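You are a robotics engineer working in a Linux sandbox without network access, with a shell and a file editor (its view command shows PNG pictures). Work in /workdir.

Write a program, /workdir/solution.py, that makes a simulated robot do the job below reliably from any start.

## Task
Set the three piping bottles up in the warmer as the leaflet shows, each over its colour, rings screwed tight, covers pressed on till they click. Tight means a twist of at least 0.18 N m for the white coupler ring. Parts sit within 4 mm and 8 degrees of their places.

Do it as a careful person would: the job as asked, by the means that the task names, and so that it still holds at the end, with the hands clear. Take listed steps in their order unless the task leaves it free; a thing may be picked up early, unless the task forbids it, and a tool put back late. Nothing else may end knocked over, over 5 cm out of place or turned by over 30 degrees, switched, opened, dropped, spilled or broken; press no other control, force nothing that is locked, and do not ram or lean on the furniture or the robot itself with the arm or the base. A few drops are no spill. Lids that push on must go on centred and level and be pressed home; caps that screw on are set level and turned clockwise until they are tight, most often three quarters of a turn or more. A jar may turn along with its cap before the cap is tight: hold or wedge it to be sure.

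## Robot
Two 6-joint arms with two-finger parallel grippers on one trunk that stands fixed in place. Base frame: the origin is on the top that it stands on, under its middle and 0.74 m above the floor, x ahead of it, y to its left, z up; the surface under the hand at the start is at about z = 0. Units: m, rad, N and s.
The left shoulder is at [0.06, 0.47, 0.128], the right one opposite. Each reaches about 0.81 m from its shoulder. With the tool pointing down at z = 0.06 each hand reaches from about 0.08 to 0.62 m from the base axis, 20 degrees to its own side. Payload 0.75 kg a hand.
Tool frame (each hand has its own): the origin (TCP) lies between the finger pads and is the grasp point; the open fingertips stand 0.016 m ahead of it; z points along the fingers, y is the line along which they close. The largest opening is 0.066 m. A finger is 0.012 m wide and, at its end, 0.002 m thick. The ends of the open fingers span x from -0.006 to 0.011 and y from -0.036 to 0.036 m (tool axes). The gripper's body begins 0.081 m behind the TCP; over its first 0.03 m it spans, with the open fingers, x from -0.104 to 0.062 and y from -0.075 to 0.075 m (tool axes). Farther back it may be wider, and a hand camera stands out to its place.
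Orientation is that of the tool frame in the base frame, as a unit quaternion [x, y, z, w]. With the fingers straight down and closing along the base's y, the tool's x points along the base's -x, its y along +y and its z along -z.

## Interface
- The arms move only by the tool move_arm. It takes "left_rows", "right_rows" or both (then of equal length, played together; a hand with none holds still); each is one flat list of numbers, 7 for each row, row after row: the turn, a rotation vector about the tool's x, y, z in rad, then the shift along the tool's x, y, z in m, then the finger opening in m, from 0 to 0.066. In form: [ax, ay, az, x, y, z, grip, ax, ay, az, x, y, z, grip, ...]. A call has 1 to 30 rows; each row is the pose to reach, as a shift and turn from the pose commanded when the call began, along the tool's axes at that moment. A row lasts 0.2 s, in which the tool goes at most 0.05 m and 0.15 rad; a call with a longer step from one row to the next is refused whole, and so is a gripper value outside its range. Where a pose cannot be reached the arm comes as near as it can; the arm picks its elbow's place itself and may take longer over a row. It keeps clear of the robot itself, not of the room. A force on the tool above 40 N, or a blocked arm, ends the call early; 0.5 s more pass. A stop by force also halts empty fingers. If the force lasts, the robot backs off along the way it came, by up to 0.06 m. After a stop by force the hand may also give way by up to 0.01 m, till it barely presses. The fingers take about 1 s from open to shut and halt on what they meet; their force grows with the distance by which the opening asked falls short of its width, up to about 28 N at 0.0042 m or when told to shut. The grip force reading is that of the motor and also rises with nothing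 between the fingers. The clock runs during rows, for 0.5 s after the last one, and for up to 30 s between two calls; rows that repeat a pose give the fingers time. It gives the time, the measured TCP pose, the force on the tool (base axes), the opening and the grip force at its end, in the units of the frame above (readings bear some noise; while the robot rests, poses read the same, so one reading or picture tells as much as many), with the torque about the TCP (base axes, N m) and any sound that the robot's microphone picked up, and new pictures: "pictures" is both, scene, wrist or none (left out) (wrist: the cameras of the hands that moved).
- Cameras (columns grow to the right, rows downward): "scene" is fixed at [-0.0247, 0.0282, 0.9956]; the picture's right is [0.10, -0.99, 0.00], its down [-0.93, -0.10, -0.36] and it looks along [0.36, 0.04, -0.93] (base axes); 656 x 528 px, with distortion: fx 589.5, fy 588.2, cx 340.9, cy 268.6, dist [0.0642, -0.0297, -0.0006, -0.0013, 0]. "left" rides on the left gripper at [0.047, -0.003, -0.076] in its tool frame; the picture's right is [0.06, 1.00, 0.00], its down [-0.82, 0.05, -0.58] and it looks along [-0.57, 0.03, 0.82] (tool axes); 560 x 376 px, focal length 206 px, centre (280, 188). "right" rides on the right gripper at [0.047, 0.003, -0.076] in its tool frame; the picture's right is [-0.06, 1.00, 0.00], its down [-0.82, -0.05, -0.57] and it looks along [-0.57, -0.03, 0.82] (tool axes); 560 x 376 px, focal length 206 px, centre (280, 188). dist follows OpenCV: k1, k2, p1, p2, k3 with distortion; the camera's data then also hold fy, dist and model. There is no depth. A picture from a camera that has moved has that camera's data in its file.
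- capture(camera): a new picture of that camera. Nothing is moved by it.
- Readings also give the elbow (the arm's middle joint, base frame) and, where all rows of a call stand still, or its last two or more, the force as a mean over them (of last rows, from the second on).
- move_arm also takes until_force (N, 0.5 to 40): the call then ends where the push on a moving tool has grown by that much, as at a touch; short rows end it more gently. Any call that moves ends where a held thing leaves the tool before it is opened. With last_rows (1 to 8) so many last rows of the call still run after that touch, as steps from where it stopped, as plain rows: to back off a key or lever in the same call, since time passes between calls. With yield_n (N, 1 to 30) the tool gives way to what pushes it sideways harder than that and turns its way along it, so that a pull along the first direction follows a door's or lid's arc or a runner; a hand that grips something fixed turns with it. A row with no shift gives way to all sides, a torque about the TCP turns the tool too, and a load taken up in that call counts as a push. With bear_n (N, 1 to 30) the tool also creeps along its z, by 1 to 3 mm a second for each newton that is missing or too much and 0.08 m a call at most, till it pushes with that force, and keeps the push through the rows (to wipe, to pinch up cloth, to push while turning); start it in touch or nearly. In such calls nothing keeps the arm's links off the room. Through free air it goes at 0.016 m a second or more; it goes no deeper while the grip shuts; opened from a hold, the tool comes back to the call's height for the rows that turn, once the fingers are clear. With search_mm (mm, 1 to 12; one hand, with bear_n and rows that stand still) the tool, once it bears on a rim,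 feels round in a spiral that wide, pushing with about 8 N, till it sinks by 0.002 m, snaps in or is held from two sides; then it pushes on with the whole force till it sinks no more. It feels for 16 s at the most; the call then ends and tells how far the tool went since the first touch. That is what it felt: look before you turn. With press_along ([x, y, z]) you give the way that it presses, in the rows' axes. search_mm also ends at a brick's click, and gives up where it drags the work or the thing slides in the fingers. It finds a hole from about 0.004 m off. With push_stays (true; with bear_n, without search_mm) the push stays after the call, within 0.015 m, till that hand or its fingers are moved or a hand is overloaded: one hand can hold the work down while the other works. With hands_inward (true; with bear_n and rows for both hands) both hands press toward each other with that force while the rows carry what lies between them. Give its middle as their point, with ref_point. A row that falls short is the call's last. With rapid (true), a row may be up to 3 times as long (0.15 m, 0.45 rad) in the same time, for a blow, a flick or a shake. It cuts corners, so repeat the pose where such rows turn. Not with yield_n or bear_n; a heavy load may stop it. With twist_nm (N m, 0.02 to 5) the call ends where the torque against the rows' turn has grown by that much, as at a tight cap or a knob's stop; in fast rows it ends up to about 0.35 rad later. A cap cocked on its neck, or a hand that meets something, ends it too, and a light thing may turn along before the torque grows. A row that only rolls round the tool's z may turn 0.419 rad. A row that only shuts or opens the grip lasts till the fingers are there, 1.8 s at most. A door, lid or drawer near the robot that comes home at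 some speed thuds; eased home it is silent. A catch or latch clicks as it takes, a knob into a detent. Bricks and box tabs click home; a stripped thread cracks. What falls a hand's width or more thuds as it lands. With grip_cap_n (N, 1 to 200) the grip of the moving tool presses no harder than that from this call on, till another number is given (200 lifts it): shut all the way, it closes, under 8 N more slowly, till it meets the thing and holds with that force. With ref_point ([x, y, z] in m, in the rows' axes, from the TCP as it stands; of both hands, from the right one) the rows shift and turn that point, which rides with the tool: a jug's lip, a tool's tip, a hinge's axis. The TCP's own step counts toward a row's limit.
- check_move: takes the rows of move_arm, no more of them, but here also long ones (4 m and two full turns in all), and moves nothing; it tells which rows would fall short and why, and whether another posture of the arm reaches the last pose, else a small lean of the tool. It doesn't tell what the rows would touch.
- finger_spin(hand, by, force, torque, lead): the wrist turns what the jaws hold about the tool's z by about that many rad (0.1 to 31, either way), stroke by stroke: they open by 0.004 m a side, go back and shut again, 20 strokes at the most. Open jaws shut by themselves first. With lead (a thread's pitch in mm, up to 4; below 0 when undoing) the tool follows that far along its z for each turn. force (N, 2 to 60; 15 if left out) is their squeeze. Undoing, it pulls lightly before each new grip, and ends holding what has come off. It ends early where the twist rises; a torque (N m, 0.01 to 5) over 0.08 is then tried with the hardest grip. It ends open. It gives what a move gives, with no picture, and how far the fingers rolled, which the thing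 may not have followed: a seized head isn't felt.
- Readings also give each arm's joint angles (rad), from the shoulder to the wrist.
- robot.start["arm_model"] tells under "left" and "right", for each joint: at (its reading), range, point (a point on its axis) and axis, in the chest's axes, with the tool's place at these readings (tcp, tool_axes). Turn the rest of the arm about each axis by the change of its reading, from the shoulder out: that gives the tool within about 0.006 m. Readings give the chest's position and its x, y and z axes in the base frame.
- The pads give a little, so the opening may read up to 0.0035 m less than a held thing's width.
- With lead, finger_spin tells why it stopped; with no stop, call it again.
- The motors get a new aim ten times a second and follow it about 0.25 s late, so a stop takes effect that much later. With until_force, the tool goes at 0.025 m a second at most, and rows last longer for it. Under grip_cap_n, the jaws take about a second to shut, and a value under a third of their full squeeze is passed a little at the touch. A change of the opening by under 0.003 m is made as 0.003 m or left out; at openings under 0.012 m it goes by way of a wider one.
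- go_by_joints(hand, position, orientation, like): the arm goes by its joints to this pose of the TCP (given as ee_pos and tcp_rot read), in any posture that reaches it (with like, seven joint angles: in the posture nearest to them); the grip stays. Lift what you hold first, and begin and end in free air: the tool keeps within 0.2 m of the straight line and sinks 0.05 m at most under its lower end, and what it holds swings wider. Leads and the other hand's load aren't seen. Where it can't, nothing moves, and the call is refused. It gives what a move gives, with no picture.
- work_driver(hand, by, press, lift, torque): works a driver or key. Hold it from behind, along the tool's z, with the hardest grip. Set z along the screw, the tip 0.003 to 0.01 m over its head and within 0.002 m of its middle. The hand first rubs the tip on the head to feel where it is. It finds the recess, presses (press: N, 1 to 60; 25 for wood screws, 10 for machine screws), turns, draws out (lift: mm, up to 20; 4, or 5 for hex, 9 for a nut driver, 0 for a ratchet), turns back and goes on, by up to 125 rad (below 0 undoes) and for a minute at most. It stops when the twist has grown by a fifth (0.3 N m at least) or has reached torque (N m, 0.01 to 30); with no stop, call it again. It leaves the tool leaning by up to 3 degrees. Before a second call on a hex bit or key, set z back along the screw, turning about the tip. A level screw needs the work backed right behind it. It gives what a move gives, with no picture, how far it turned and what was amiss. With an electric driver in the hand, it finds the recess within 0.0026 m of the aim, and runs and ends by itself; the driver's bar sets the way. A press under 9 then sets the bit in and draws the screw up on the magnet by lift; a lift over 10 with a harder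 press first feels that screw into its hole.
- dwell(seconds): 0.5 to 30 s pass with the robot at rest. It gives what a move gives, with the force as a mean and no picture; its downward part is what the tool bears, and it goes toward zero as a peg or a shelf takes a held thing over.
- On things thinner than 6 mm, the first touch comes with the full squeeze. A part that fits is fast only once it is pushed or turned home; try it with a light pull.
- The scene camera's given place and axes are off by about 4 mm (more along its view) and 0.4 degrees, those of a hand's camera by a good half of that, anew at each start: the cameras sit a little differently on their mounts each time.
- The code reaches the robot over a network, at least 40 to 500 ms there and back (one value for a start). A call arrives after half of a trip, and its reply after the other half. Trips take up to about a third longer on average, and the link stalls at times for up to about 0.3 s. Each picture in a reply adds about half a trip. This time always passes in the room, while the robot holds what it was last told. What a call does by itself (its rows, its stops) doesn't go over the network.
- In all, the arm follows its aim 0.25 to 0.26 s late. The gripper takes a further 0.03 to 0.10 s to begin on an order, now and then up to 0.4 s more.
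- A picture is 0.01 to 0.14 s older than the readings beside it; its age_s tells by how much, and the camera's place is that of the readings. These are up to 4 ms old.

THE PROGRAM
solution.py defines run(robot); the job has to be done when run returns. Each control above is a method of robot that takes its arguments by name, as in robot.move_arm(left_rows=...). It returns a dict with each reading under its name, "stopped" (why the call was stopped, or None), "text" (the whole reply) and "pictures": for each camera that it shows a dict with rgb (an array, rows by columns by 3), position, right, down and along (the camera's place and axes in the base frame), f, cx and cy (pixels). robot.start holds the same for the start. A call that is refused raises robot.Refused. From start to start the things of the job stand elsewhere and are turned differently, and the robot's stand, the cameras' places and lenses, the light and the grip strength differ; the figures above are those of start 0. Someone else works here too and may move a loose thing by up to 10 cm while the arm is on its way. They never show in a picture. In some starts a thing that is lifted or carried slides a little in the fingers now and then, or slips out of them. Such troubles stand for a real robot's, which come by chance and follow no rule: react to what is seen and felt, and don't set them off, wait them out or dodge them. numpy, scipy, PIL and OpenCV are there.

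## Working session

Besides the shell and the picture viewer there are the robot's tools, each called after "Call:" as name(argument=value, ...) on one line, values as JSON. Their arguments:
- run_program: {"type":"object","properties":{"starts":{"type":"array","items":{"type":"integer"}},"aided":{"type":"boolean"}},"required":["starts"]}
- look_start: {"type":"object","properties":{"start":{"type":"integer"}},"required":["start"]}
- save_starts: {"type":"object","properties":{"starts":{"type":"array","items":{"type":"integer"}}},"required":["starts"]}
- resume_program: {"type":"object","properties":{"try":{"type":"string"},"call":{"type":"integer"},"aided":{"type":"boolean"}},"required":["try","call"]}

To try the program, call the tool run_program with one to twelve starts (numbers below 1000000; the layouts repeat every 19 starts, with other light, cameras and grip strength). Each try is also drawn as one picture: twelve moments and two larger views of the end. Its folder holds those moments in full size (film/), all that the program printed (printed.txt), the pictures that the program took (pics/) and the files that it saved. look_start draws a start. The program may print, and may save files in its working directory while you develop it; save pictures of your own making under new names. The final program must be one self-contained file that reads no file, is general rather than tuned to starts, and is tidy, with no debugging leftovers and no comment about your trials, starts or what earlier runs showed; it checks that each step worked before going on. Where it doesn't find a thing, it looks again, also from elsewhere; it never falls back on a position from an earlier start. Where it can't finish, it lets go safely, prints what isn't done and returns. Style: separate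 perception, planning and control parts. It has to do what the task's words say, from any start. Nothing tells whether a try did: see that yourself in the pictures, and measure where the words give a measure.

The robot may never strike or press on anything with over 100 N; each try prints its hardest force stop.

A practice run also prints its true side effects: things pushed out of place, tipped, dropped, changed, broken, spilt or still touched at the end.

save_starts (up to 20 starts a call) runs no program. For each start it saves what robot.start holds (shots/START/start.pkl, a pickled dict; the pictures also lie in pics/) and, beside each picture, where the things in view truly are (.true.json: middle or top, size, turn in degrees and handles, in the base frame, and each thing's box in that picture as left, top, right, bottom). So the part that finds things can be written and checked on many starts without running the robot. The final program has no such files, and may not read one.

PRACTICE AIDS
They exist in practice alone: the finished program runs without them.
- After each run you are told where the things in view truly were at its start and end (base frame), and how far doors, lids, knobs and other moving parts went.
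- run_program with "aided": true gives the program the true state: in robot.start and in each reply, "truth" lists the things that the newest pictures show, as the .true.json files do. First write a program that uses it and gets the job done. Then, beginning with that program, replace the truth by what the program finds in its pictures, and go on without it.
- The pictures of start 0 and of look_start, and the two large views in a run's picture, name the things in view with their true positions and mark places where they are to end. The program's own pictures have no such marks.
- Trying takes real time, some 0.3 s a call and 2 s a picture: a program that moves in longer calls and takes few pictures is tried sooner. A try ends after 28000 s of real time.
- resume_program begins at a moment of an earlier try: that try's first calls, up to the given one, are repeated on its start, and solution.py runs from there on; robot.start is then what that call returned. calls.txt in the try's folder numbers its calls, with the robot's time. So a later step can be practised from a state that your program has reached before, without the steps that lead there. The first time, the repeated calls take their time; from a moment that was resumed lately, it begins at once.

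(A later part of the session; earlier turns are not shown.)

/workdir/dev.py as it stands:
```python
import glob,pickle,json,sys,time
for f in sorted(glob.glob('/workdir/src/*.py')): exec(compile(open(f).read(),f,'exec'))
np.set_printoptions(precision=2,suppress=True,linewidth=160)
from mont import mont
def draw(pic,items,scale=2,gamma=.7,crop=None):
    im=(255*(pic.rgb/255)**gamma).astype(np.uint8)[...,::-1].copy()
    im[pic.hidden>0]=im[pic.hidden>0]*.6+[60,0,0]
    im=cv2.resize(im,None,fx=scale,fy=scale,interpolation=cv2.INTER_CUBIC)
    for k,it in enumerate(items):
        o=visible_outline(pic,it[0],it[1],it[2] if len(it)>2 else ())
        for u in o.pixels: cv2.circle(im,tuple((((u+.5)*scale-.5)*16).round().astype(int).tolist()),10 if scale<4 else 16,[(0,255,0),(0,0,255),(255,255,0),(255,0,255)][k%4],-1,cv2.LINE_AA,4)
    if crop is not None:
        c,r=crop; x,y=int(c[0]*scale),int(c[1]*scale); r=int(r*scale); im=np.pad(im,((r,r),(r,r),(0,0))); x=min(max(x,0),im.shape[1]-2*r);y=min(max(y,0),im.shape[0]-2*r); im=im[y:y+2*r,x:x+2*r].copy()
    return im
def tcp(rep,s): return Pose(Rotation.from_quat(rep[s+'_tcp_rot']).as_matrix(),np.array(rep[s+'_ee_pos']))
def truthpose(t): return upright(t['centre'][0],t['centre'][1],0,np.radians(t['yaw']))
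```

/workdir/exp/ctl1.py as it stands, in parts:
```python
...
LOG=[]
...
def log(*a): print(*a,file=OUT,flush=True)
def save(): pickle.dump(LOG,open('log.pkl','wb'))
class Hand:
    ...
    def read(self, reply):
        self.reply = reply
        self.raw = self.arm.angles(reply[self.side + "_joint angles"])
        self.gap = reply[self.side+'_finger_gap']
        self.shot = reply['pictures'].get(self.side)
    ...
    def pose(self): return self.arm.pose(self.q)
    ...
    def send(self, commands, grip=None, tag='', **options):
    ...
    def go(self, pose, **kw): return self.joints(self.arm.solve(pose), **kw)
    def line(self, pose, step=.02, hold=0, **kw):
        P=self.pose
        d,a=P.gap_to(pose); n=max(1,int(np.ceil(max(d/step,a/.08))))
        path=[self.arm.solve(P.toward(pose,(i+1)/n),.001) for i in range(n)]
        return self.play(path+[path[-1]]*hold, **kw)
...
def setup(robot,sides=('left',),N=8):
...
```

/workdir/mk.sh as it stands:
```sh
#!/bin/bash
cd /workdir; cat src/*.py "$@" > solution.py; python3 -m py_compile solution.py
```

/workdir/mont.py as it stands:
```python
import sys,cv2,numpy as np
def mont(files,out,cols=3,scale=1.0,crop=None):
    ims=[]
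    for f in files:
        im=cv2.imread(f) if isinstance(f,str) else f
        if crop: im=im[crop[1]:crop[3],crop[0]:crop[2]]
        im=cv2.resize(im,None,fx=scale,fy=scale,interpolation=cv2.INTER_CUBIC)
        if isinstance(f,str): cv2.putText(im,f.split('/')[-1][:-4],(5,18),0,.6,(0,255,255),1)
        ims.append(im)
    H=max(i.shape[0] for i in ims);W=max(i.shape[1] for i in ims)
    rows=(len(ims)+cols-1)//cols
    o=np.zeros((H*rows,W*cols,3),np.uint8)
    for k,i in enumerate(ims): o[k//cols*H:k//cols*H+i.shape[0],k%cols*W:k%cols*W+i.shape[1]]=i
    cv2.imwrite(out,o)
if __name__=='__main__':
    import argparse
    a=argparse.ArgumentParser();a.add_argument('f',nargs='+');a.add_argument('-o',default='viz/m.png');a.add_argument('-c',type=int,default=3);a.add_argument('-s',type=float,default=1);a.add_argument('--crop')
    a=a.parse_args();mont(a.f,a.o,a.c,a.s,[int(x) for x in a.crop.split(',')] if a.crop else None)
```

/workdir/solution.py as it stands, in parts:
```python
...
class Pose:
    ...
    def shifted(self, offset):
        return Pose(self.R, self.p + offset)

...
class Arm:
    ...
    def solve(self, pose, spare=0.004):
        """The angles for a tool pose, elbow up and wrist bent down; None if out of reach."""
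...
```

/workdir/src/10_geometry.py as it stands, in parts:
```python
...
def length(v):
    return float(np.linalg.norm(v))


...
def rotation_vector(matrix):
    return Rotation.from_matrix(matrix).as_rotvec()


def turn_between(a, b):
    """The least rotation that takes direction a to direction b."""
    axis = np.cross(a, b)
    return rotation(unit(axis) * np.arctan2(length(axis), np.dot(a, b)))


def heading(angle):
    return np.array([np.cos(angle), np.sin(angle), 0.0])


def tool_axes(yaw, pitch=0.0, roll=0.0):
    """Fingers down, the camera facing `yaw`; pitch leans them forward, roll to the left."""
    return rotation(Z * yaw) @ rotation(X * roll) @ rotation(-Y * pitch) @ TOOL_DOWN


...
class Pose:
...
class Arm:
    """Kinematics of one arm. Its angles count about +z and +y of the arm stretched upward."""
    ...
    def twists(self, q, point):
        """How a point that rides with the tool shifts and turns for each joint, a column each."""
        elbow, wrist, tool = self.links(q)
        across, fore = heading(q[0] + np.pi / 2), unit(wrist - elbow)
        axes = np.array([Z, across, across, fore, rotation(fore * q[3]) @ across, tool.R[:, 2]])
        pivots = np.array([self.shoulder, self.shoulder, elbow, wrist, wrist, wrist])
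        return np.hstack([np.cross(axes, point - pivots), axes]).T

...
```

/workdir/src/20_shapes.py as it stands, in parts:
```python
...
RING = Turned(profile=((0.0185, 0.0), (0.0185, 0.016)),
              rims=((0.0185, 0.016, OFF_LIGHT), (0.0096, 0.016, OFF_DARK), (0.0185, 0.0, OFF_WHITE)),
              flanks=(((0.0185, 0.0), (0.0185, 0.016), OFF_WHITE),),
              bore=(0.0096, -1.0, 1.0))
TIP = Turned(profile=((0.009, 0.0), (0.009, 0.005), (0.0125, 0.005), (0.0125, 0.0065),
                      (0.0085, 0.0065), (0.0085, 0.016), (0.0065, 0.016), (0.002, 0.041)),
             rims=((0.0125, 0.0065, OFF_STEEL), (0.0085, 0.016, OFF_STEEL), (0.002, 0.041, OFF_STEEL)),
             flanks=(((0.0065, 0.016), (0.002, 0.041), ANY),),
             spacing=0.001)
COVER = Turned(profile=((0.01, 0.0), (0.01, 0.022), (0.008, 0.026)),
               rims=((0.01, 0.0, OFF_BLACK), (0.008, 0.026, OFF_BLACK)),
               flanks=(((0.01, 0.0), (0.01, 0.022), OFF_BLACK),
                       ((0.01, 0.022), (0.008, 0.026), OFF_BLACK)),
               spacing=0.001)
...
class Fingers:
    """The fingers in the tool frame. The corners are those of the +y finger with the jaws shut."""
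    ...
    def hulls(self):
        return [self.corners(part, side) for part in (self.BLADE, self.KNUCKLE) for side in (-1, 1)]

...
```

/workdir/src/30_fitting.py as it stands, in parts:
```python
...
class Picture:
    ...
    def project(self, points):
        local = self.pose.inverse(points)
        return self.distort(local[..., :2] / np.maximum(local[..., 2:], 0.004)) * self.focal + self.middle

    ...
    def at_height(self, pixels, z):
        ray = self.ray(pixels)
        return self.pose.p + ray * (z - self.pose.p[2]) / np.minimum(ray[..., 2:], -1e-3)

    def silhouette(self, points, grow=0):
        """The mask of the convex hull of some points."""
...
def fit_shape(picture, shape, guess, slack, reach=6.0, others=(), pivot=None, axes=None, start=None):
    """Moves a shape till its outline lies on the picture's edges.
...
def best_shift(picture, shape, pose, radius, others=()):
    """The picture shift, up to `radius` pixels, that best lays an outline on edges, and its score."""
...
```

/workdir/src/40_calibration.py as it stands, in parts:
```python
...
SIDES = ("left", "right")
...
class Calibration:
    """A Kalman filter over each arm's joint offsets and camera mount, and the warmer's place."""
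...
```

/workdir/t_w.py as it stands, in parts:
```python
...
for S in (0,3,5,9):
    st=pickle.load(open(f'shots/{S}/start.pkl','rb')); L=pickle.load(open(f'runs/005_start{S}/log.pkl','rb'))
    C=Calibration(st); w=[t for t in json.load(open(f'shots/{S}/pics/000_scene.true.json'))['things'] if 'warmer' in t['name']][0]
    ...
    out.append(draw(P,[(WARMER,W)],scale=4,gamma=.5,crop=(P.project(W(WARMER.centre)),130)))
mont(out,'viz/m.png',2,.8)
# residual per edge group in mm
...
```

```bash
cd /workdir; cat > plot.py <<'E'
import cv2,numpy as np
COL=[(255,0,0),(0,0,255),(0,160,0),(200,0,200),(0,160,200),(0,0,0),(200,200,0)]
def panel(series,w=300,h=260,title='',lines=False):
    im=np.full((h,w,3),255,np.uint8); xs=np.concatenate([np.asarray(s[0],float) for s in series]); ys=np.concatenate([np.asarray(s[1],float) for s in series])
    x0,x1,y0,y1=xs.min(),xs.max(),ys.min(),ys.max(); dx=(x1-x0) or 1; dy=(y1-y0) or 1
    f=lambda x,y:(int(35+(x-x0)/dx*(w-45)),int(h-20-(y-y0)/dy*(h-40)))
    if x0<0<x1: cv2.line(im,f(0,y0),f(0,y1),(200,200,200))
    if y0<0<y1: cv2.line(im,f(x0,0),f(x1,0),(200,200,200))
    for k,s in enumerate(series):
        pts=[f(x,y) for x,y in zip(s[0],s[1])]
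        for p in pts: cv2.circle(im,p,2,COL[k%7],-1)
        if lines: cv2.polylines(im,[np.array(pts)],False,COL[k%7],1,cv2.LINE_AA)
    for t,p in ((f'{x0:.3g}',(30,h-4)),(f'{x1:.3g}',(w-45,h-4)),(f'{y0:.3g}',(0,h-20)),(f'{y1:.3g}',(0,24)),(title,(80,12))): cv2.putText(im,t,p,0,.4,(0,0,0),1,cv2.LINE_AA)
    return im
E
cat > t_tau.py <<'E'
from dev import *
from plot import panel
out=[]
for r,S in enumerate((3,5)):
    st=pickle.load(open(f'shots/{S}/start.pkl','rb')); L=pickle.load(open(f'runs/006_start{S}/log.pkl','rb')); A=Arm(st,'left')
    D=[]
    for e in L:
        if e['tag'] not in('V1','V2','down'): continue
        rep=e['rep']; q=e['raw']; J=A.twists(q,A.pose(q).p); W=np.r_[rep.get('left_mean force',rep['left_contact_force']),rep['left_ft_torque']]
        D.append(np.r_[(e['command']-q)*1e3,-J.T@W,['V1','V2','down'].index(e['tag'])])
    D=np.array(D)
    for j in range(6): out.append(panel([(D[D[:,12]==k,j],D[D[:,12]==k,6+j]) for k in range(3)],w=240,h=220,title=f'j{j+1}'))
mont(out,'viz/m.png',6)
print(L[20]['rep']['text'])
E
python3 t_tau.py
```

```text
clock: 43.9
left_ee_pos: [0.3011, 0.1068, 0.1239]
left_tcp_rot: [0.453, 0.891, -0.007, -0.029]
left_contact_force: [0.1, -1.8, 2.9]
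left_ft_torque: [0.09, 0.15, -0.03]
left_finger_gap: 0.0659
left_finger_force: 0.0
left_joint angles: [0.967, 0.328, 0.0, 1.477, 0.042, 1.382, 0.017]
left_elbow: [0.1467, 0.344, 0.3929]
right_ee_pos: [0.1589, -0.7261, 0.2745]
right_tcp_rot: [0.565, 0.825, 0.013, -0.002]
right_contact_force: [0.5, -1.3, -0.1]
right_ft_torque: [0.03, 0.02, -0.01]
right_finger_gap: 0.0659
right_finger_force: 0.1
right_joint angles: [-1.216, -0.258, 0.0, 1.693, 0.019, 1.726, -0.012]
right_elbow: [0.0529, -0.4519, 0.433]
left joints allow a turn about the tool's z of: [2.967, -2.967]
chest position: [-0.0001, -0.0, 0.1279]
chest axes: [[1.0, 0.0, 0.0], [0.0, 1.0, 0.0], [0.0, 0.0, 1.0]]
```

View /workdir/viz/m.png

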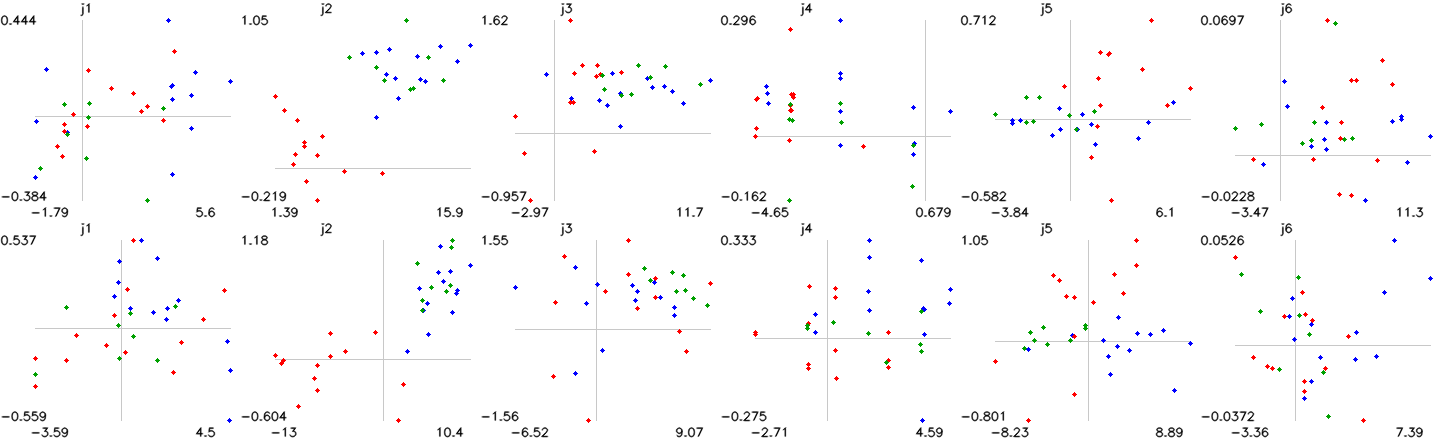

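```bash
cd /workdir; cat > exp/e5.py <<'E'

def run(robot):
  try:
    cal=Calibration(robot.start); H={s:Hand(robot,s,cal) for s in SIDES}; h=H['left']
    h.go(Pose(tool_axes(-1.0),np.array([.3,.1,.2])),hold=3)
    c=h.command.copy(); s=np.array([1,1,1,1,-1,1.]); r0=h.raw.copy()
    def show(n): print(n,((h.raw-c)*1e3).round().astype(int),h.reply.get('left_mean force',''))
    for k in range(5): h.send([c]*2,tag='A'); show('A')
    for k in range(14): h.send([c+s*.002*(k+1)]*2,tag='B'); show('B%d'%(2*k+2))
    for k in range(6): h.send([c-s*.04*x for x in (1,1,.8,.6,.4,.2,0,0,0,0)],tag='C'); show('C')
    for k in range(6): h.send([c-s*.04]*2,tag='D'); h.send([c]*2,tag='D'); show('D')
    for k in range(6): h.send([c+s*.04*x for x in (1,1,.8,.6,.4,.2,0,0,0,0)],tag='C'); show('E')
    for k in range(3): h.read(robot.dwell(seconds=5)); show('dw')
  finally: save()
E
./mk.sh exp/ctl1.py exp/e5.py
```

```text
(no output)
```

Call:
run_program(starts=[5], aided=true)

```text
start 5: the program crashed; ended at 21 s after 21 calls; force stops 0; side effects: none; picture: runs/007_start5/film.png
truly, at the start (base frame, m): melt warmer middle [0.322, 0.076, 0.023], turned -74.0 degrees; orange piping bottle middle [0.196, 0.153, 0.046], turned -47.0 degrees; steel piping tip middle [0.084, -0.082, 0.021], turned 156.0 degrees; green piping bottle middle [0.436, -0.087, 0.046], turned 88.0 degrees; steel piping tip middle [0.297, -0.347, 0.021], turned 2.0 degrees; purple piping bottle middle [0.193, 0.264, 0.046], turned -153.0 degrees; steel piping tip middle [0.11, 0.04, 0.021], turned 0.0 degrees; white coupler ring middle [0.217, -0.285, 0.008], turned -97.0 degrees; black tip cover middle [0.082, 0.09, 0.01], turned 152.0 degrees; white coupler ring middle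 [0.296, -0.191, 0.008], turned -54.0 degrees; black tip cover middle [0.157, -0.143, 0.01], turned -116.0 degrees; white coupler ring middle [0.475, -0.297, 0.008], turned 15.0 degrees; black tip cover middle [0.129, -0.264, 0.01], turned -81.0 degrees; nozzle block middle [0.36, -0.21, 0.007], turned -90.0 degrees; leaflet middle [0.629, 0.189, 0.133], turned -90.0 degrees
truly, at the end (base frame, m): melt warmer middle [0.322, 0.076, 0.023], turned -74.0 degrees; orange piping bottle middle [0.196, 0.153, 0.046], turned -47.0 degrees; steel piping tip middle [0.084, -0.082, 0.021], turned 156.0 degrees; green piping bottle middle [0.436, -0.087, 0.046], turned 88.0 degrees; steel piping tip middle [0.297, -0.347, 0.021], turned 2.0 degrees; purple piping bottle middle [0.193, 0.264, 0.046], turned -153.0 degrees; steel piping tip middle [0.11, 0.04, 0.021], turned 0.0 degrees; white coupler ring middle [0.217, -0.285, 0.008], turned -97.0 degrees; black tip cover middle [0.082, 0.09, 0.01], turned 152.0 degrees; white coupler ring middle [0.296, -0.191, 0.008], turned -54.0 degrees; black tip cover middle [0.157, -0.143, 0.01], turned -116.0 degrees; white coupler ring middle [0.475, -0.297, 0.008], turned 15.0 degrees; black tip cover middle [0.129, -0.264, 0.01], turned -81.0 degrees; nozzle block middle [0.36, -0.21, 0.007], turned -90.0 degrees; leaflet middle [0.629, 0.189, 0.133], turned -90.0 degrees
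A [ 3 14 -5  0  0 -4] [4.58, -6.87, 2.14]
A [ 3 14 -4  0 -1 -4] [4.18, -6.54, 1.97]
A [ 3 14 -4  0 -1 -4] [4.19, -6.22, 1.81]
A [ 3 14 -4  0 -1 -4] [3.64, -6.2, 1.79]
A [ 3 12 -4  0 -1 -4] [3.56, -5.71, 1.48]
B2 [ 3 12 -2  0 -1  5] 
B4 [ 3 12  0  0 -7  7] 
B6 [ 7 12  9  5 -7  7] 
B8 [ 7 12  9  5 -7  7] 
B10 [ 10  10  10   9 -12   8] 
B12 [ 12  10  12  10 -14  10] 
B14 [ 14  10  19  10 -21  14] 
B16 [ 17  10  19  10 -15  17] 
B18 [ 21  10  19  10 -14  19] 
B20 [ 22  10  19  10 -21  22] 
B22 [ 26  10  22  10 -24  26] 
B24 [ 26  14  22  17 -22  26] 
B26 [ 28  14  24  17 -28  26] 
B28 [ 28  19  24  24 -28  26] 
Traceback (most recent call last):
  File "solution.py", line 756, in run
    for k in range(6): h.send([c-s*.04*x for x in (1,1,.8,.6,.4,.2,0,0,0,0)],tag='C'); show('C')
                       ~~~~~~^^^^^^^^^^^^^^^^^^^^^^^^^^^^^^^^^^^^^^^^^^^^^^^^^^^^^^^^
  File "solution.py", line 677, in send
    reply = self.robot.move_arm(**{self.side + "_rows": [float(v) for v in rows]}, **({k:v for k,v in options.items() if k!='pictures'} if commands else options))
Refused: row 1 steps farther than a row can; nothing moved
```

```bash
cd /workdir; python3 - <<'E'
from dev import *
st=pickle.load(open(f'shots/5/start.pkl','rb')); L=pickle.load(open(f'runs/007_start5/log.pkl','rb')); A=Arm(st,'left')
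P0=A.pose(L[0]['command'])
for e in L:
    P=tcp(e['rep'],'left'); C=A.pose(e['command']); W=np.r_[e['rep']['left_contact_force'],e['rep']['left_ft_torque']]; J=A.twists(e['raw'],P.p)
    print(e['tag'],np.r_[P.p-P0.p,rotation_vector(P.R@P0.R.T)].round(4)*1e3,np.r_[C.p-P0.p,rotation_vector(C.R@P0.R.T)].round(4)*1e3,-J.T@W)
E
tail -5 runs/007_start5/calls.txt | cut -c1-400
```

```text
 [ 2.3 -1.5 -5.1  7.5  5.   7.2] [0. 0. 0. 0. 0. 0.] [0.06 0.67 2.34 0.1  1.39 0.03]
A [ 2.3 -1.4 -5.   7.5  5.   7.2] [ 0.  -0.  -0.2  0.4  0.3 -0. ] [0.15 0.16 2.1  0.1  1.46 0.03]
A [ 2.2 -1.3 -5.   7.5  5.   7.2] [ 0.  -0.  -0.2  0.4  0.3 -0. ] [-0.22  0.1   1.89 -0.04  1.37  0.02]
A [ 2.2 -1.2 -4.9  7.5  5.   7.2] [ 0.  -0.  -0.2  0.4  0.3 -0. ] [-0.31  0.23  1.82 -0.08  1.24  0.04]
A [ 2.2 -1.1 -4.8  6.6  3.2  7.2] [ 0.  -0.  -0.2  0.4  0.3 -0. ] [-0.1   0.31  1.83  0.    1.22  0.07]
A [ 2.2 -1.  -4.8  6.6  3.2  7.2] [ 0.  -0.  -0.2  0.4  0.3 -0. ] [-0.06  0.11  1.74 -0.    1.25 -0.02]
B [ 1.9 -0.7 -4.9  6.6  3.2 -1.8] [ 1.2  0.5 -1.7  3.2 -0.3  0. ] [-0.17 -0.14  1.34 -0.02  1.06 -0.01]
B [ 2.6 -1.2 -5.4  4.8  4.1 -3.5] [ 2.3  1.1 -3.2  6.  -0.9 -0. ] [-0.23  0.11  1.48 -0.07  0.99 -0.01]
B [ 3.4  1.5 -7.7 12.8  2.1  1. ] [ 3.5  1.7 -4.7  8.8 -1.4 -0. ] [-0.18 -0.61 -0.37  0.02  0.14  0.02]
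B [ 3.4  1.6 -7.5 12.8  2.1  1. ] [ 4.6  2.3 -6.1 11.6 -2.  -0.1] [ 0.17 -0.18  0.7   0.06  0.59 -0.02]
B [ 5.6  2.2 -7.9 12.6 -2.4  1. ] [ 5.7  2.9 -7.6 14.4 -2.5 -0.1] [0.16 0.65 1.43 0.13 0.81 0.04]
B [ 6.3  2.9 -8.7 13.6 -0.7  1. ] [ 6.9  3.5 -9.1 17.1 -3.1 -0.2] [0.04 0.41 1.52 0.08 0.86 0.06]
B [  7.1   3.6 -10.6  14.4  -3.4   1. ] [  8.    4.2 -10.6  19.9  -3.6  -0.2] [0.53 0.38 1.74 0.32 1.06 0.01]
B [  8.    5.4 -10.7  19.    0.9   1. ] [  9.1   4.8 -12.   22.7  -4.1  -0.3] [ 0.24 -0.43 -1.07  0.17 -0.51  0.  ]
B [  9.1   6.1 -10.8  19.    0.9   1. ] [ 10.2   5.4 -13.5  25.5  -4.6  -0.4] [ 0.38  0.04  0.17  0.2   0.02 -0.  ]
B [ 10.6   5.8 -10.9  13.4  -5.1   1. ] [ 11.3   6.1 -15.   28.3  -5.1  -0.5] [0.02 0.81 0.95 0.09 0.21 0.03]
B [ 12.    6.4 -11.5  13.4  -5.1   1. ] [ 12.4   6.7 -16.4  31.1  -5.5  -0.6] [0.21 0.5  0.69 0.14 0.17 0.01]
B [ 13.3   7.3 -12.7  19.6  -6.2   1. ] [ 13.5   7.4 -17.9  33.9  -6.   -0.7] [ 0.52  0.38  0.12  0.33 -0.15  0.02]
B [ 13.8   7.2 -13.4  18.7  -8.    1. ] [ 14.6   8.  -19.4  36.7  -6.4  -0.9] [-0.18  0.69  0.66 -0.08  0.05 -0.02]
B [ 15.    7.7 -15.5  26.7 -10.1  -1.7] [ 15.7   8.7 -20.9  39.5  -6.9  -1. ] [ 0.16  0.37 -0.44  0.1  -0.47 -0.04]
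16 17.0 s move_arm
17 18.0 s move_arm
18 19.0 s move_arm
19 20.0 s move_arm
20 21.0 s move_arm
```

```bash
cd /workdir; cat > exp/e5.py <<'E'

import os
def run(robot):
  try:
    S=int(os.getcwd().split('start')[-1])
    cal=Calibration(robot.start); H={s:Hand(robot,s,cal) for s in SIDES}; h=H['left']
    h.go(Pose(tool_axes(-1.0),np.array([.3,.1,.2])),hold=3)
    c=h.command.copy()
    for j in ((0,3,5),(1,2,4))[S%2]:
        s=np.eye(6)[j]; n=24 if j in(1,2) else 16
        for k in list(range(1,n))+list(range(n,-1,-1)): h.send([c+s*.002*k]*2,tag='J%d'%j)
  finally: save()
E
./mk.sh exp/ctl1.py exp/e5.py
```

```text
(no output)
```

Call:
run_program(starts=[4,5], aided=true)

```text
start 4: the program ran to its end; ended at 136 s after 97 calls; force stops 0; side effects: none; picture: runs/008_start4/film.png
truly, at the start (base frame, m): melt warmer middle [0.252, 0.228, 0.023], turned 178.0 degrees; orange piping bottle middle [0.506, 0.353, 0.046], turned -11.0 degrees; steel piping tip middle [0.235, 0.065, 0.021], turned -152.0 degrees; green piping bottle middle [0.263, 0.369, 0.046], turned 117.0 degrees; steel piping tip middle [0.31, 0.081, 0.021], turned 82.0 degrees; purple piping bottle middle [0.27, -0.016, 0.046], turned 44.0 degrees; steel piping tip middle [0.229, -0.145, 0.021], turned -150.0 degrees; white coupler ring middle [0.469, 0.112, 0.008], turned -61.0 degrees; black tip cover middle [0.47, -0.176, 0.01], turned -7.0 degrees; white coupler ring middle [0.37, -0.026, 0.008], turned 117.0 degrees; black tip cover middle [0.163, -0.276, 0.01], turned 100.0 degrees; white coupler ring middle [0.089, -0.04, 0.008], turned 17.0 degrees; black tip cover middle [0.173, 0.018, 0.01], turned 16.0 degrees; nozzle block middle [0.36,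 -0.16, 0.007], turned -90.0 degrees; leaflet middle [0.653, 0.177, 0.133], turned -90.0 degrees
truly, at the end (base frame, m): melt warmer middle [0.252, 0.228, 0.023], turned 178.0 degrees; orange piping bottle middle [0.506, 0.353, 0.046], turned -11.0 degrees; steel piping tip middle [0.235, 0.065, 0.021], turned -152.0 degrees; green piping bottle middle [0.263, 0.369, 0.046], turned 117.0 degrees; steel piping tip middle [0.31, 0.081, 0.021], turned 82.0 degrees; purple piping bottle middle [0.27, -0.016, 0.046], turned 44.0 degrees; steel piping tip middle [0.229, -0.145, 0.021], turned -150.0 degrees; white coupler ring middle [0.469, 0.112, 0.008], turned -61.0 degrees; black tip cover middle [0.47, -0.176, 0.01], turned -7.0 degrees; white coupler ring middle [0.37, -0.026, 0.008], turned 117.0 degrees; black tip cover middle [0.163, -0.276, 0.01], turned 100.0 degrees; white coupler ring middle [0.089, -0.04, 0.008], turned 17.0 degrees; black tip cover middle [0.173, 0.018, 0.01], turned 16.0 degrees; nozzle block middle [0.36, -0.16, 0.007], turned -90.0 degrees; leaflet middle [0.653, 0.177, 0.133], turned -90.0 degrees

start 5: the program ran to its end; ended at 129 s after 129 calls; force stops 0; side effects: none; picture: runs/008_start5/film.png
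truly, at the start (base frame, m): melt warmer middle [0.322, 0.076, 0.023], turned -74.0 degrees; orange piping bottle middle [0.196, 0.153, 0.046], turned -47.0 degrees; steel piping tip middle [0.084, -0.082, 0.021], turned 156.0 degrees; green piping bottle middle [0.436, -0.087, 0.046], turned 88.0 degrees; steel piping tip middle [0.297, -0.347, 0.021], turned 2.0 degrees; purple piping bottle middle [0.193, 0.264, 0.046], turned -153.0 degrees; steel piping tip middle [0.11, 0.04, 0.021], turned 0.0 degrees; white coupler ring middle [0.217, -0.285, 0.008], turned -97.0 degrees; black tip cover middle [0.082, 0.09, 0.01], turned 152.0 degrees; white coupler ring middle [0.296, -0.191, 0.008], turned -54.0 degrees; black tip cover middle [0.157, -0.143, 0.01], turned -116.0 degrees; white coupler ring middle [0.475, -0.297, 0.008], turned 15.0 degrees; black tip cover middle [0.129, -0.264, 0.01], turned -81.0 degrees; nozzle block middle [0.36, -0.21, 0.007], turned -90.0 degrees; leaflet middle [0.629, 0.189, 0.133], turned -90.0 degrees
truly, at the end (base frame, m): melt warmer middle [0.322, 0.076, 0.023], turned -74.0 degrees; orange piping bottle middle [0.196, 0.153, 0.046], turned -47.0 degrees; steel piping tip middle [0.084, -0.082, 0.021], turned 156.0 degrees; green piping bottle middle [0.436, -0.087, 0.046], turned 88.0 degrees; steel piping tip middle [0.297, -0.347, 0.021], turned 2.0 degrees; purple piping bottle middle [0.193, 0.264, 0.046], turned -153.0 degrees; steel piping tip middle [0.11, 0.04, 0.021], turned 0.0 degrees; white coupler ring middle [0.217, -0.285, 0.008], turned -97.0 degrees; black tip cover middle [0.082, 0.09, 0.01], turned 152.0 degrees; white coupler ring middle [0.296, -0.191, 0.008], turned -54.0 degrees; black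 tip cover middle [0.157, -0.143, 0.01], turned -116.0 degrees; white coupler ring middle [0.475, -0.297, 0.008], turned 15.0 degrees; black tip cover middle [0.129, -0.264, 0.01], turned -81.0 degrees; nozzle block middle [0.36, -0.21, 0.007], turned -90.0 degrees; leaflet middle [0.629, 0.189, 0.133], turned -90.0 degrees
```

```bash
cd /workdir; cat > t_p.py <<'E'
from dev import *
from plot import panel
out=[]
for S in (4,5):
    st=pickle.load(open(f'shots/{S}/start.pkl','rb')); L=pickle.load(open(f'runs/008_start{S}/log.pkl','rb')); A=Arm(st,'left')
    for j in ((0,3,5),(1,2,4))[S%2]:
        E=[e for e in L if e['tag']=='J%d'%j]; c=L[0]['command']; t=np.arange(len(E))
        Q=np.array([e['raw']-c for e in E])*1e3; C=np.array([e['command']-c for e in E])*1e3
        out.append(panel([(t,Q[:,k]) for k in range(6)]+[(t,C[:,j])],w=480,h=320,title=f'j{j+1}',lines=True))
mont(out,'viz/m.png',3)
E
python3 t_p.py
```

```text
(no output)
```

View /workdir/viz/m.png

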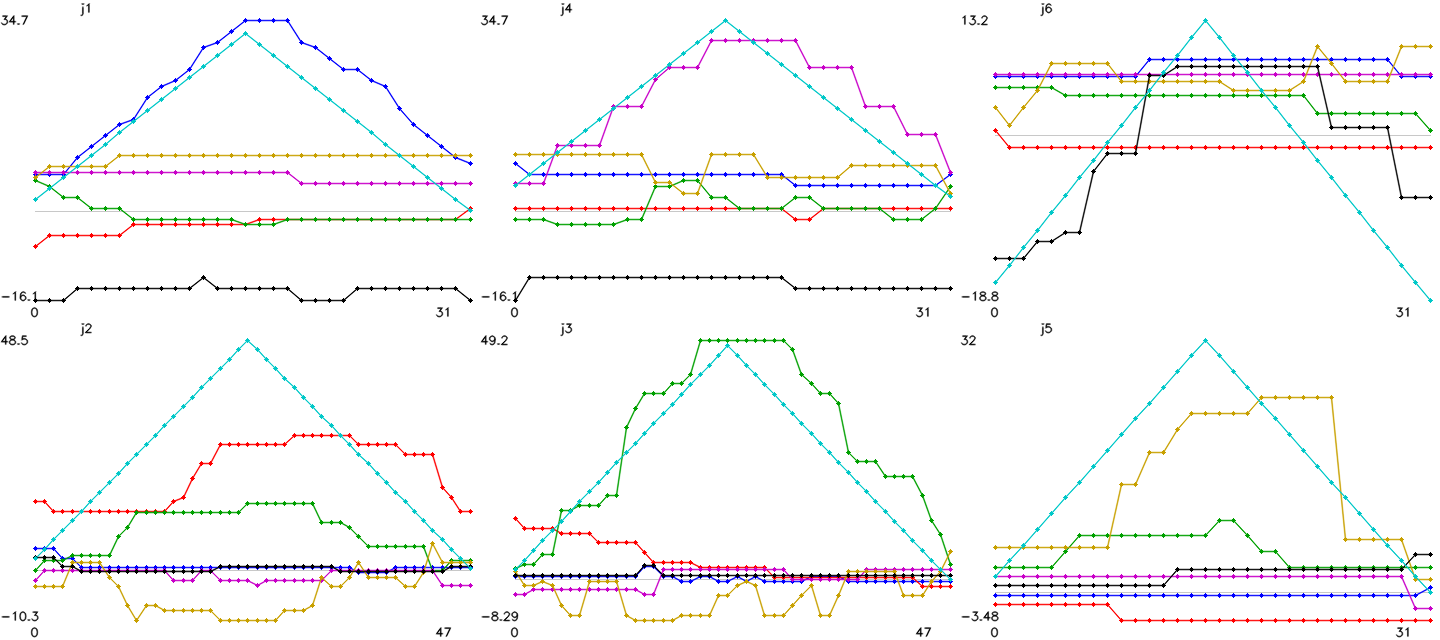

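```bash
cd /workdir; cat > t_p.py <<'E'
from dev import *
from plot import panel
out=[]
for S,j in ((5,1),(5,2),(5,4)):
    st=pickle.load(open(f'shots/{S}/start.pkl','rb')); L=pickle.load(open(f'runs/008_start{S}/log.pkl','rb')); A=Arm(st,'left')
    E=[e for e in L if e['tag']=='J%d'%j]; c=L[0]['command']; t=np.arange(len(E)); o=heading(c[0]); a=heading(c[0]+np.pi/2); P0=A.pose(c)
    def co(P): d=P.p-P0.p; return np.array([d@o,d[2],rotation_vector(P.R@P0.R.T)@a])*1e3
    R=np.array([co(tcp(e['rep'],'left')) for e in E]); C=np.array([co(A.pose(e['command'])) for e in E])
    tau=np.array([-A.twists(e['raw'],A.pose(e['raw']).p).T@np.r_[e['rep']['left_contact_force'],e['rep']['left_ft_torque']] for e in E])
    out.append(panel([(t,R[:,0]),(t,R[:,1]),(t,C[:,0]),(t,C[:,1])],w=480,h=260,title=f'j{j+1} r,z',lines=True))
    out.append(panel([(t,R[:,2]),(t,C[:,2])],w=480,h=260,title=f'pitch',lines=True))
    out.append(panel([(t,tau[:,k]) for k in (1,2,4)],w=480,h=260,title=f'tau 2,3,5',lines=True))
mont(out,'viz/m.png',3)
E
python3 t_p.py
```

```text
(no output)
```

View /workdir/viz/m.png

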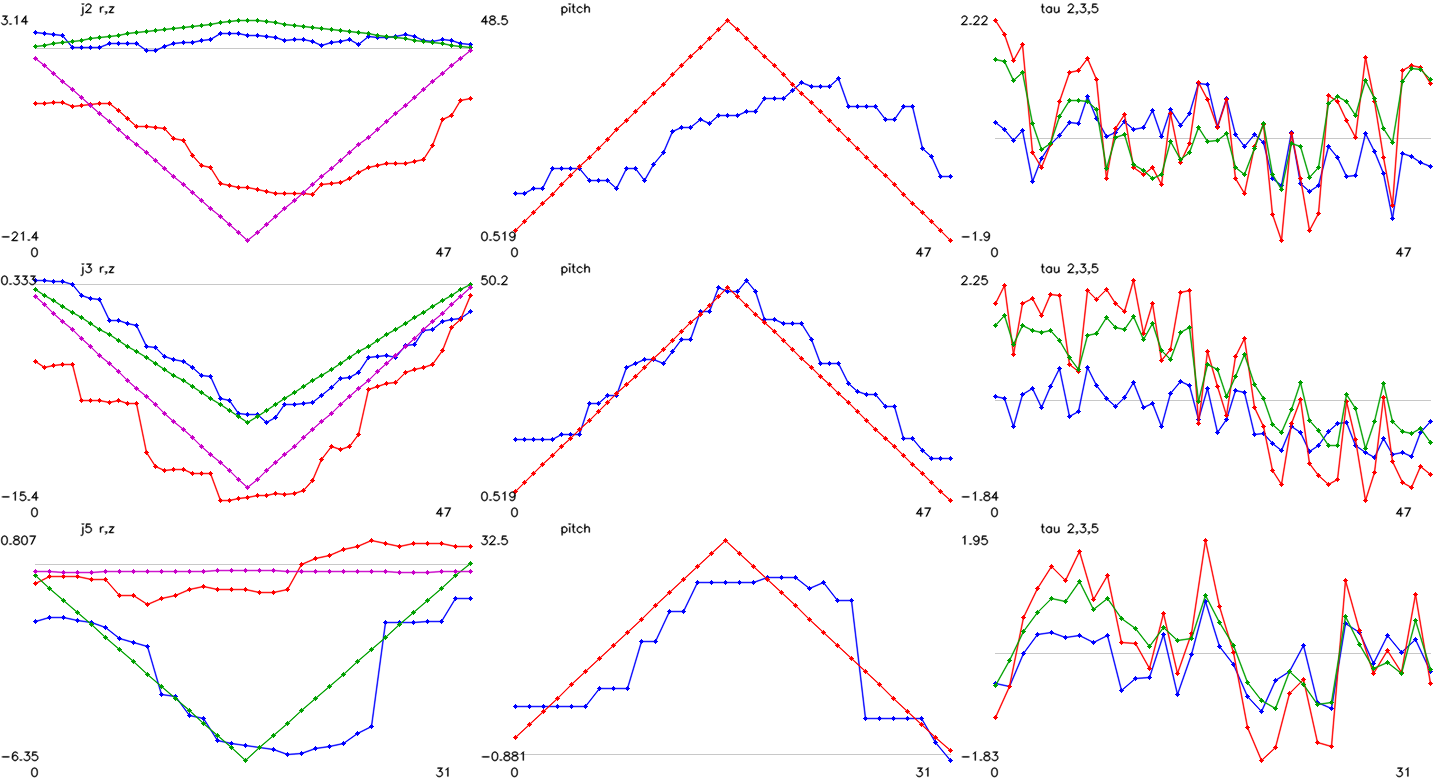

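```bash
cd /workdir
cat > exp/e6.py <<'E'

def run(robot):
  try:
    T={}
    truth=robot.capture(camera='scene')['truth']
    cal,H=setup(robot); h=H['left']
    def near(n,x,y): return min((t for t in robot.start['truth'] if n in t['name']),key=lambda t:np.hypot(t['centre'][0]-x,t['centre'][1]-y))
    for n,x,y,z in (('tip',.235,.065,.065),('cover',.173,.018,.05),('ring',.089,-.04,.045),('orange',.5,.35,.12)):
        t=near(n,x,y); c=np.array([*t['centre'][:2],z]); v=c-h.arm.shoulder; yaw=np.arctan2(v[1],v[0])
        h.go(Pose(tool_axes(yaw),c*[1,1,0]+Z*.2),tag='go')
        V=[(0,0,0),(1.2,0,0),(2.4,0,0),(-2.4,0,0),(-1.2,0,0),(0,-.45,0),(0,.4,0),(0,.75,0)]
        if n=='ring': V=[V[k] for k in (0,1,5,6,7)]
        for dy,p,_ in V:
            R=tool_axes(yaw+dy,p); P=Pose(R,c-heading(yaw+dy)*(.0+.02*np.sin(p))-Z*abs(p)*.02)
            if h.arm.solve(P) is None: continue
            h.go(P.shifted(Z*.04),tag='go'); h.line(P,pictures='wrist',tag=n,hold=1); LOG[-1]['thing']=t
            h.line(P.shifted(Z*.05))
        h.go(Pose(tool_axes(yaw),c*[1,1,0]+Z*.2),tag='go')
  finally: save()
E
./mk.sh exp/ctl1.py exp/e6.py
```

```text
(no output)
```

Call:
run_program(starts=[4], aided=true)

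```text
start 4: the program crashed; ended at 186 s after 90 calls; force stops 0; side effects: piping set leaflet is still touched; picture: runs/009_start4/film.png
truly, at the start (base frame, m): melt warmer middle [0.252, 0.228, 0.023], turned 178.0 degrees; orange piping bottle middle [0.506, 0.353, 0.046], turned -11.0 degrees; steel piping tip middle [0.235, 0.065, 0.021], turned -152.0 degrees; green piping bottle middle [0.263, 0.369, 0.046], turned 117.0 degrees; steel piping tip middle [0.31, 0.081, 0.021], turned 82.0 degrees; purple piping bottle middle [0.27, -0.016, 0.046], turned 44.0 degrees; steel piping tip middle [0.229, -0.145, 0.021], turned -150.0 degrees; white coupler ring middle [0.469, 0.112, 0.008], turned -61.0 degrees; black tip cover middle [0.47, -0.176, 0.01], turned -7.0 degrees; white coupler ring middle [0.37, -0.026, 0.008], turned 117.0 degrees; black tip cover middle [0.163, -0.276, 0.01], turned 100.0 degrees; white coupler ring middle [0.089, -0.04, 0.008], turned 17.0 degrees; black tip cover middle [0.173, 0.018, 0.01], turned 16.0 degrees; nozzle block middle [0.36, -0.16, 0.007], turned -90.0 degrees; leaflet middle [0.653, 0.177, 0.133], turned -90.0 degrees
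truly, at the end (base frame, m): melt warmer middle [0.252, 0.228, 0.023], turned 178.0 degrees; orange piping bottle middle [0.506, 0.353, 0.046], turned -11.0 degrees; steel piping tip middle [0.235, 0.065, 0.021], turned -152.0 degrees; green piping bottle middle [0.263, 0.369, 0.046], turned 117.0 degrees; steel piping tip middle [0.31, 0.081, 0.021], turned 82.0 degrees; purple piping bottle middle [0.27, -0.016, 0.046], turned 44.0 degrees; steel piping tip middle [0.229, -0.145, 0.021], turned -150.0 degrees; white coupler ring middle [0.469, 0.112, 0.008], turned -61.0 degrees; black tip cover middle [0.47, -0.176, 0.01], turned -7.0 degrees; white coupler ring middle [0.37, -0.026, 0.008], turned 117.0 degrees; black tip cover middle [0.163, -0.276, 0.01], turned 100.0 degrees; white coupler ring middle [0.089, -0.04, 0.008], turned 17.0 degrees; black tip cover middle [0.173, 0.018, 0.01], turned 16.0 degrees; leaflet middle [0.661, 0.178, 0.133], turned -91.0 degrees; stoneware mixing bowl middle [0.63, 0.65, 0.063], turned -90.0 degrees
Traceback (most recent call last):
  File "solution.py", line 763, in run
    h.line(P.shifted(Z*.05))
    ~~~~~~^^^^^^^^^^^^^^^^^^
  File "solution.py", line 703, in line
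    return self.play(path+[path[-1]]*hold, **kw)
           ~~~~~~~~~^^^^^^^^^^^^^^^^^^^^^^^^^^^^
  File "solution.py", line 687, in play
    step=q-before; lag=np.where(np.abs(step)>.0008,np.sign(step)*DEAD_BAND,lag); C.append(q-off+lag); before=q
         ~^~~~~~~
TypeError: unsupported operand type(s) for -: 'NoneType' and 'float'
```

```bash
cd /workdir; cat >> dev.py <<'E'
def load(run):
    S=int(run.split('start')[-1]); L=pickle.load(open(f'runs/{run}/log.pkl','rb')); st=pickle.load(open(f'shots/{S%19}/start.pkl','rb'))
    return L,{s:Arm(st,s) for s in SIDES}
def pic_of(e,A,mask=True):
    s=e['side']; T=A[s].pose(e['q']); P=Picture(e['rep']['pictures'][s],T@Pose(*e['mount']))
    if mask:
        for h in Fingers(e['rep'][s+'_finger_gap']).hulls(): P.hidden|=P.silhouette(T(h),3)
    return P,T
def lying(t):
    a=heading(np.radians(t['yaw'])); R=turn_between(Z,a); return Pose(R,np.array(t['centre'])-a*.013)
E
cat > t_s.py <<'E'
from dev import *
L,A=load('009_start4'); out=[]
for e in L:
    if e['tag']==sys.argv[1] and 'thing' in e:
        P,T=pic_of(e,A,False); t=e['thing']; c=np.array(t['centre'])
        r=.028*206/length(P.pose.p-c)
        im=draw(P,[],scale=6,gamma=.6 if sys.argv[1]=='cover' else 1,crop=(P.project(c),r)); out.append(cv2.resize(im,(380,380),interpolation=cv2.INTER_AREA if im.shape[0]>380 else cv2.INTER_CUBIC))
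mont(out,'viz/%s.png'%sys.argv[1],4)
E
python3 t_s.py tip; python3 t_s.py cover; python3 t_s.py ring
```

```text
(no output)
```

View /workdir/viz/tip.png

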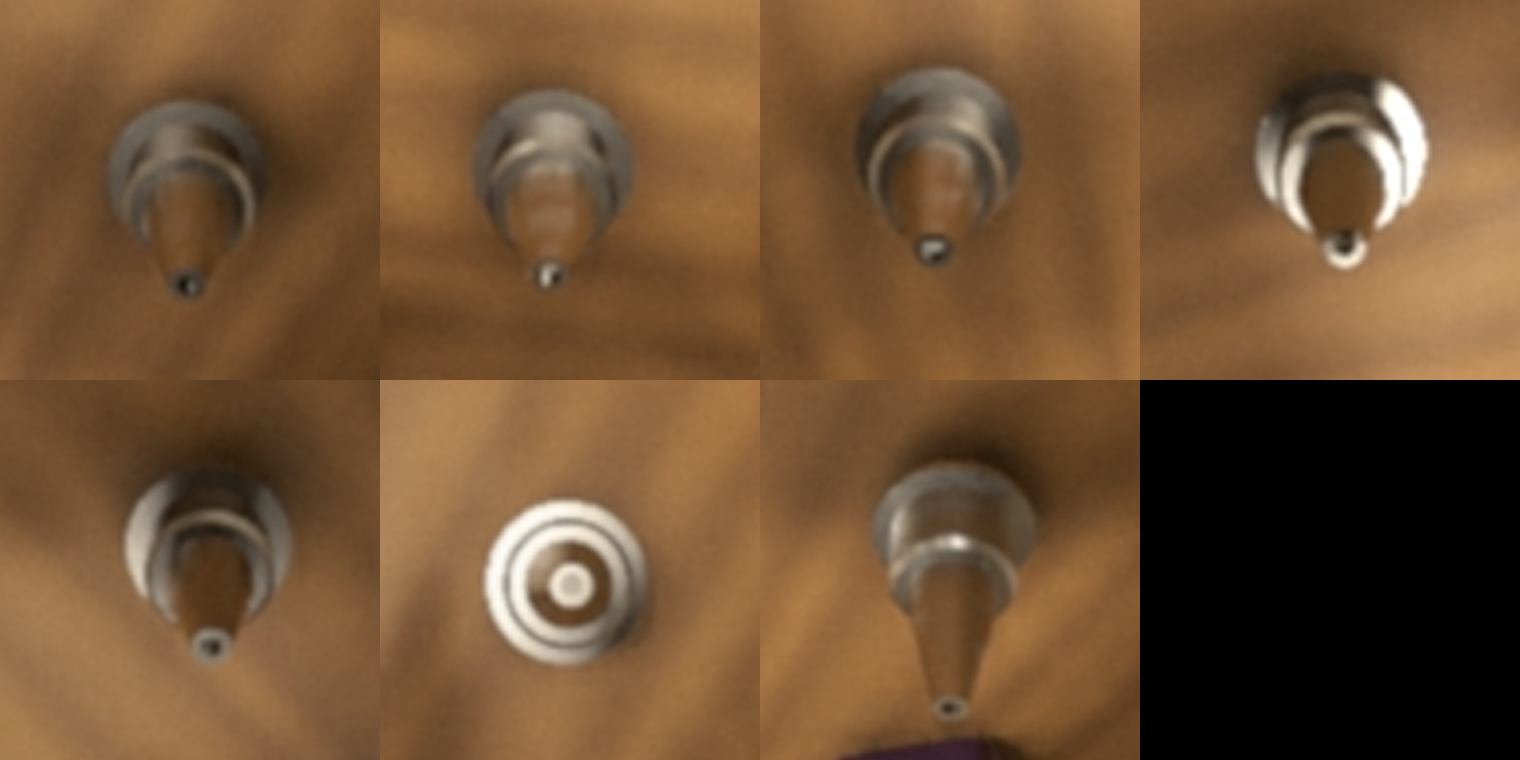

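View /workdir/viz/cover.png

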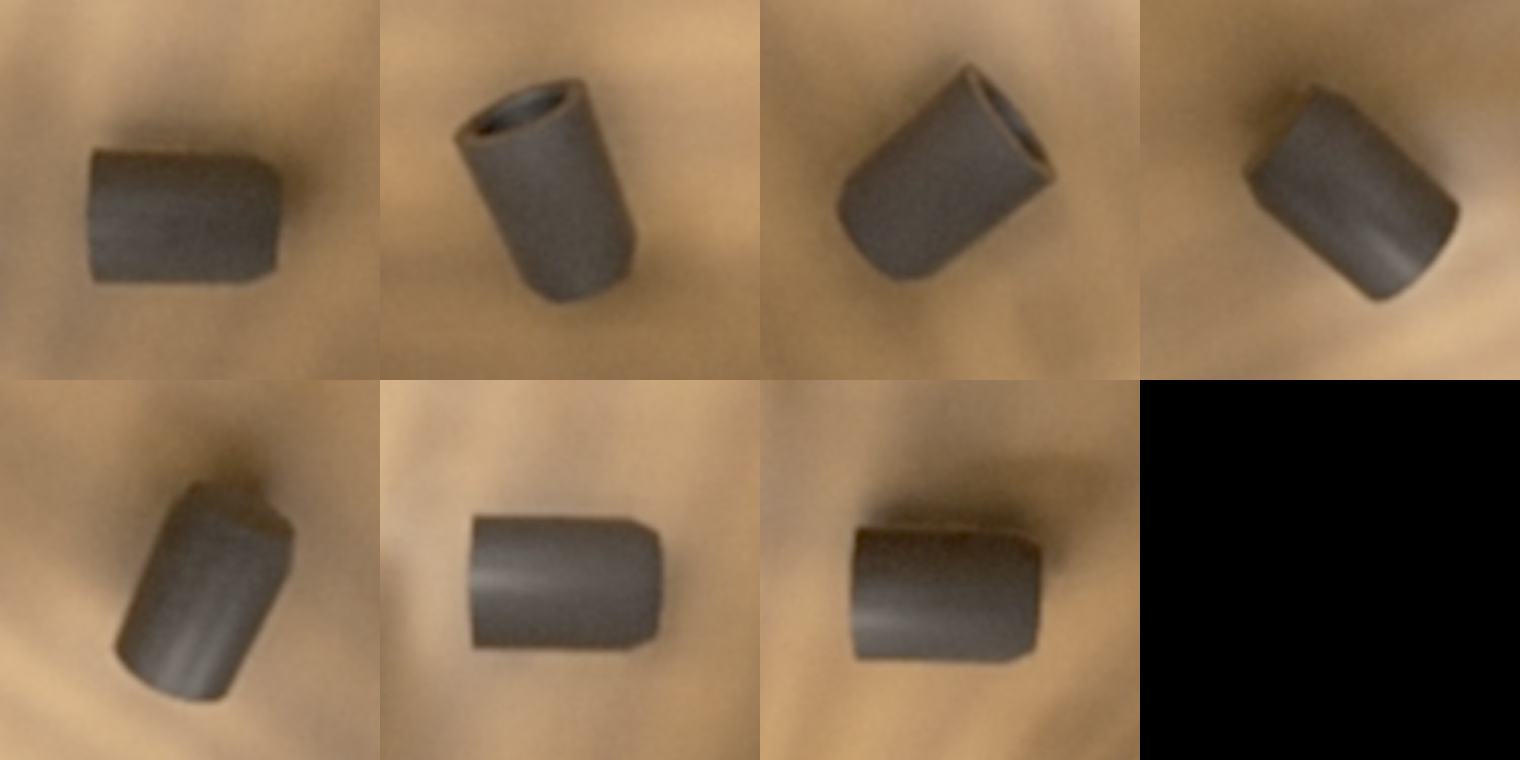

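```bash
cd /workdir; cat > t_s2.py <<'E'
from dev import *
L,A=load('009_start4'); out=[]
def find(P,shape,g,radius,slack,reach=5,others=()):
    sh,sc=best_shift(P,shape,g,radius,others); c=g(Z*shape.height/2)
    u=P.project(c); g2=g.shifted(P.at_height(u+sh,c[2])-c)
    return fit_shape(P,shape,g2,slack,reach=reach,others=others,pivot=g2(Z*shape.height/2))
for tag,shape in (('tip',TIP),('cover',COVER),('ring',RING)):
  k=0
  for e in L:
    if e['tag']==tag and 'thing' in e:
        P,T=pic_of(e,A,True); t=e['thing']; c=np.array(t['centre'])
        g=lying(t) if tag=='cover' else truthpose(t)
        f=find(P,shape,g,12,[.003,.003,.001,.005,.005,.05])
        print(tag,round(f.score,2),(f.pose(Z*shape.height/2)-c)*1e3)
        r=(.024 if tag!='ring' else .03)*206/length(P.pose.p-c); k+=1
        if (tag=='tip' and k in(2,4,6,7)) or (tag=='cover' and k in(2,6)) or (tag=='ring' and k in (1,4)):
            im=draw(P,[(shape,f.pose)],scale=6,gamma=.6 if tag=='cover' else 1,crop=(P.project(f.pose(Z*shape.height/2)),r)); out.append(cv2.resize(im,(380,380),interpolation=cv2.INTER_AREA))
mont(out,'viz/m.png',4)
E
python3 t_s2.py
```

```text
tip 0.54 [ 1.09 -3.03  1.25]
tip 0.45 [ 2.02 -2.91  1.73]
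tip 0.5 [ 1.92 -2.02  2.27]
tip 0.66 [ 0.92 -1.66  3.41]
tip 0.61 [ 1.19 -2.3   2.91]
tip 0.54 [ 0.14 -1.89  3.34]
tip 0.58 [ 1.96 -3.23  1.84]
cover 0.88 [ 0.31 -4.65 -0.71]
cover 0.77 [ 0.86 -2.75 -0.96]
cover 0.74 [ 0.85 -1.78 -0.44]
cover 0.72 [-1.71 -1.59 -1.31]
cover 0.77 [-1.26 -3.75 -0.98]
cover 0.92 [-0.36 -2.   -0.71]
cover 0.86 [ 0.93 -5.32 -0.21]
ring 0.89 [-0.15 -4.99  0.7 ]
ring 0.86 [ 1.98 -4.55  1.38]
ring 0.84 [ 0.72 -6.64  1.32]
```

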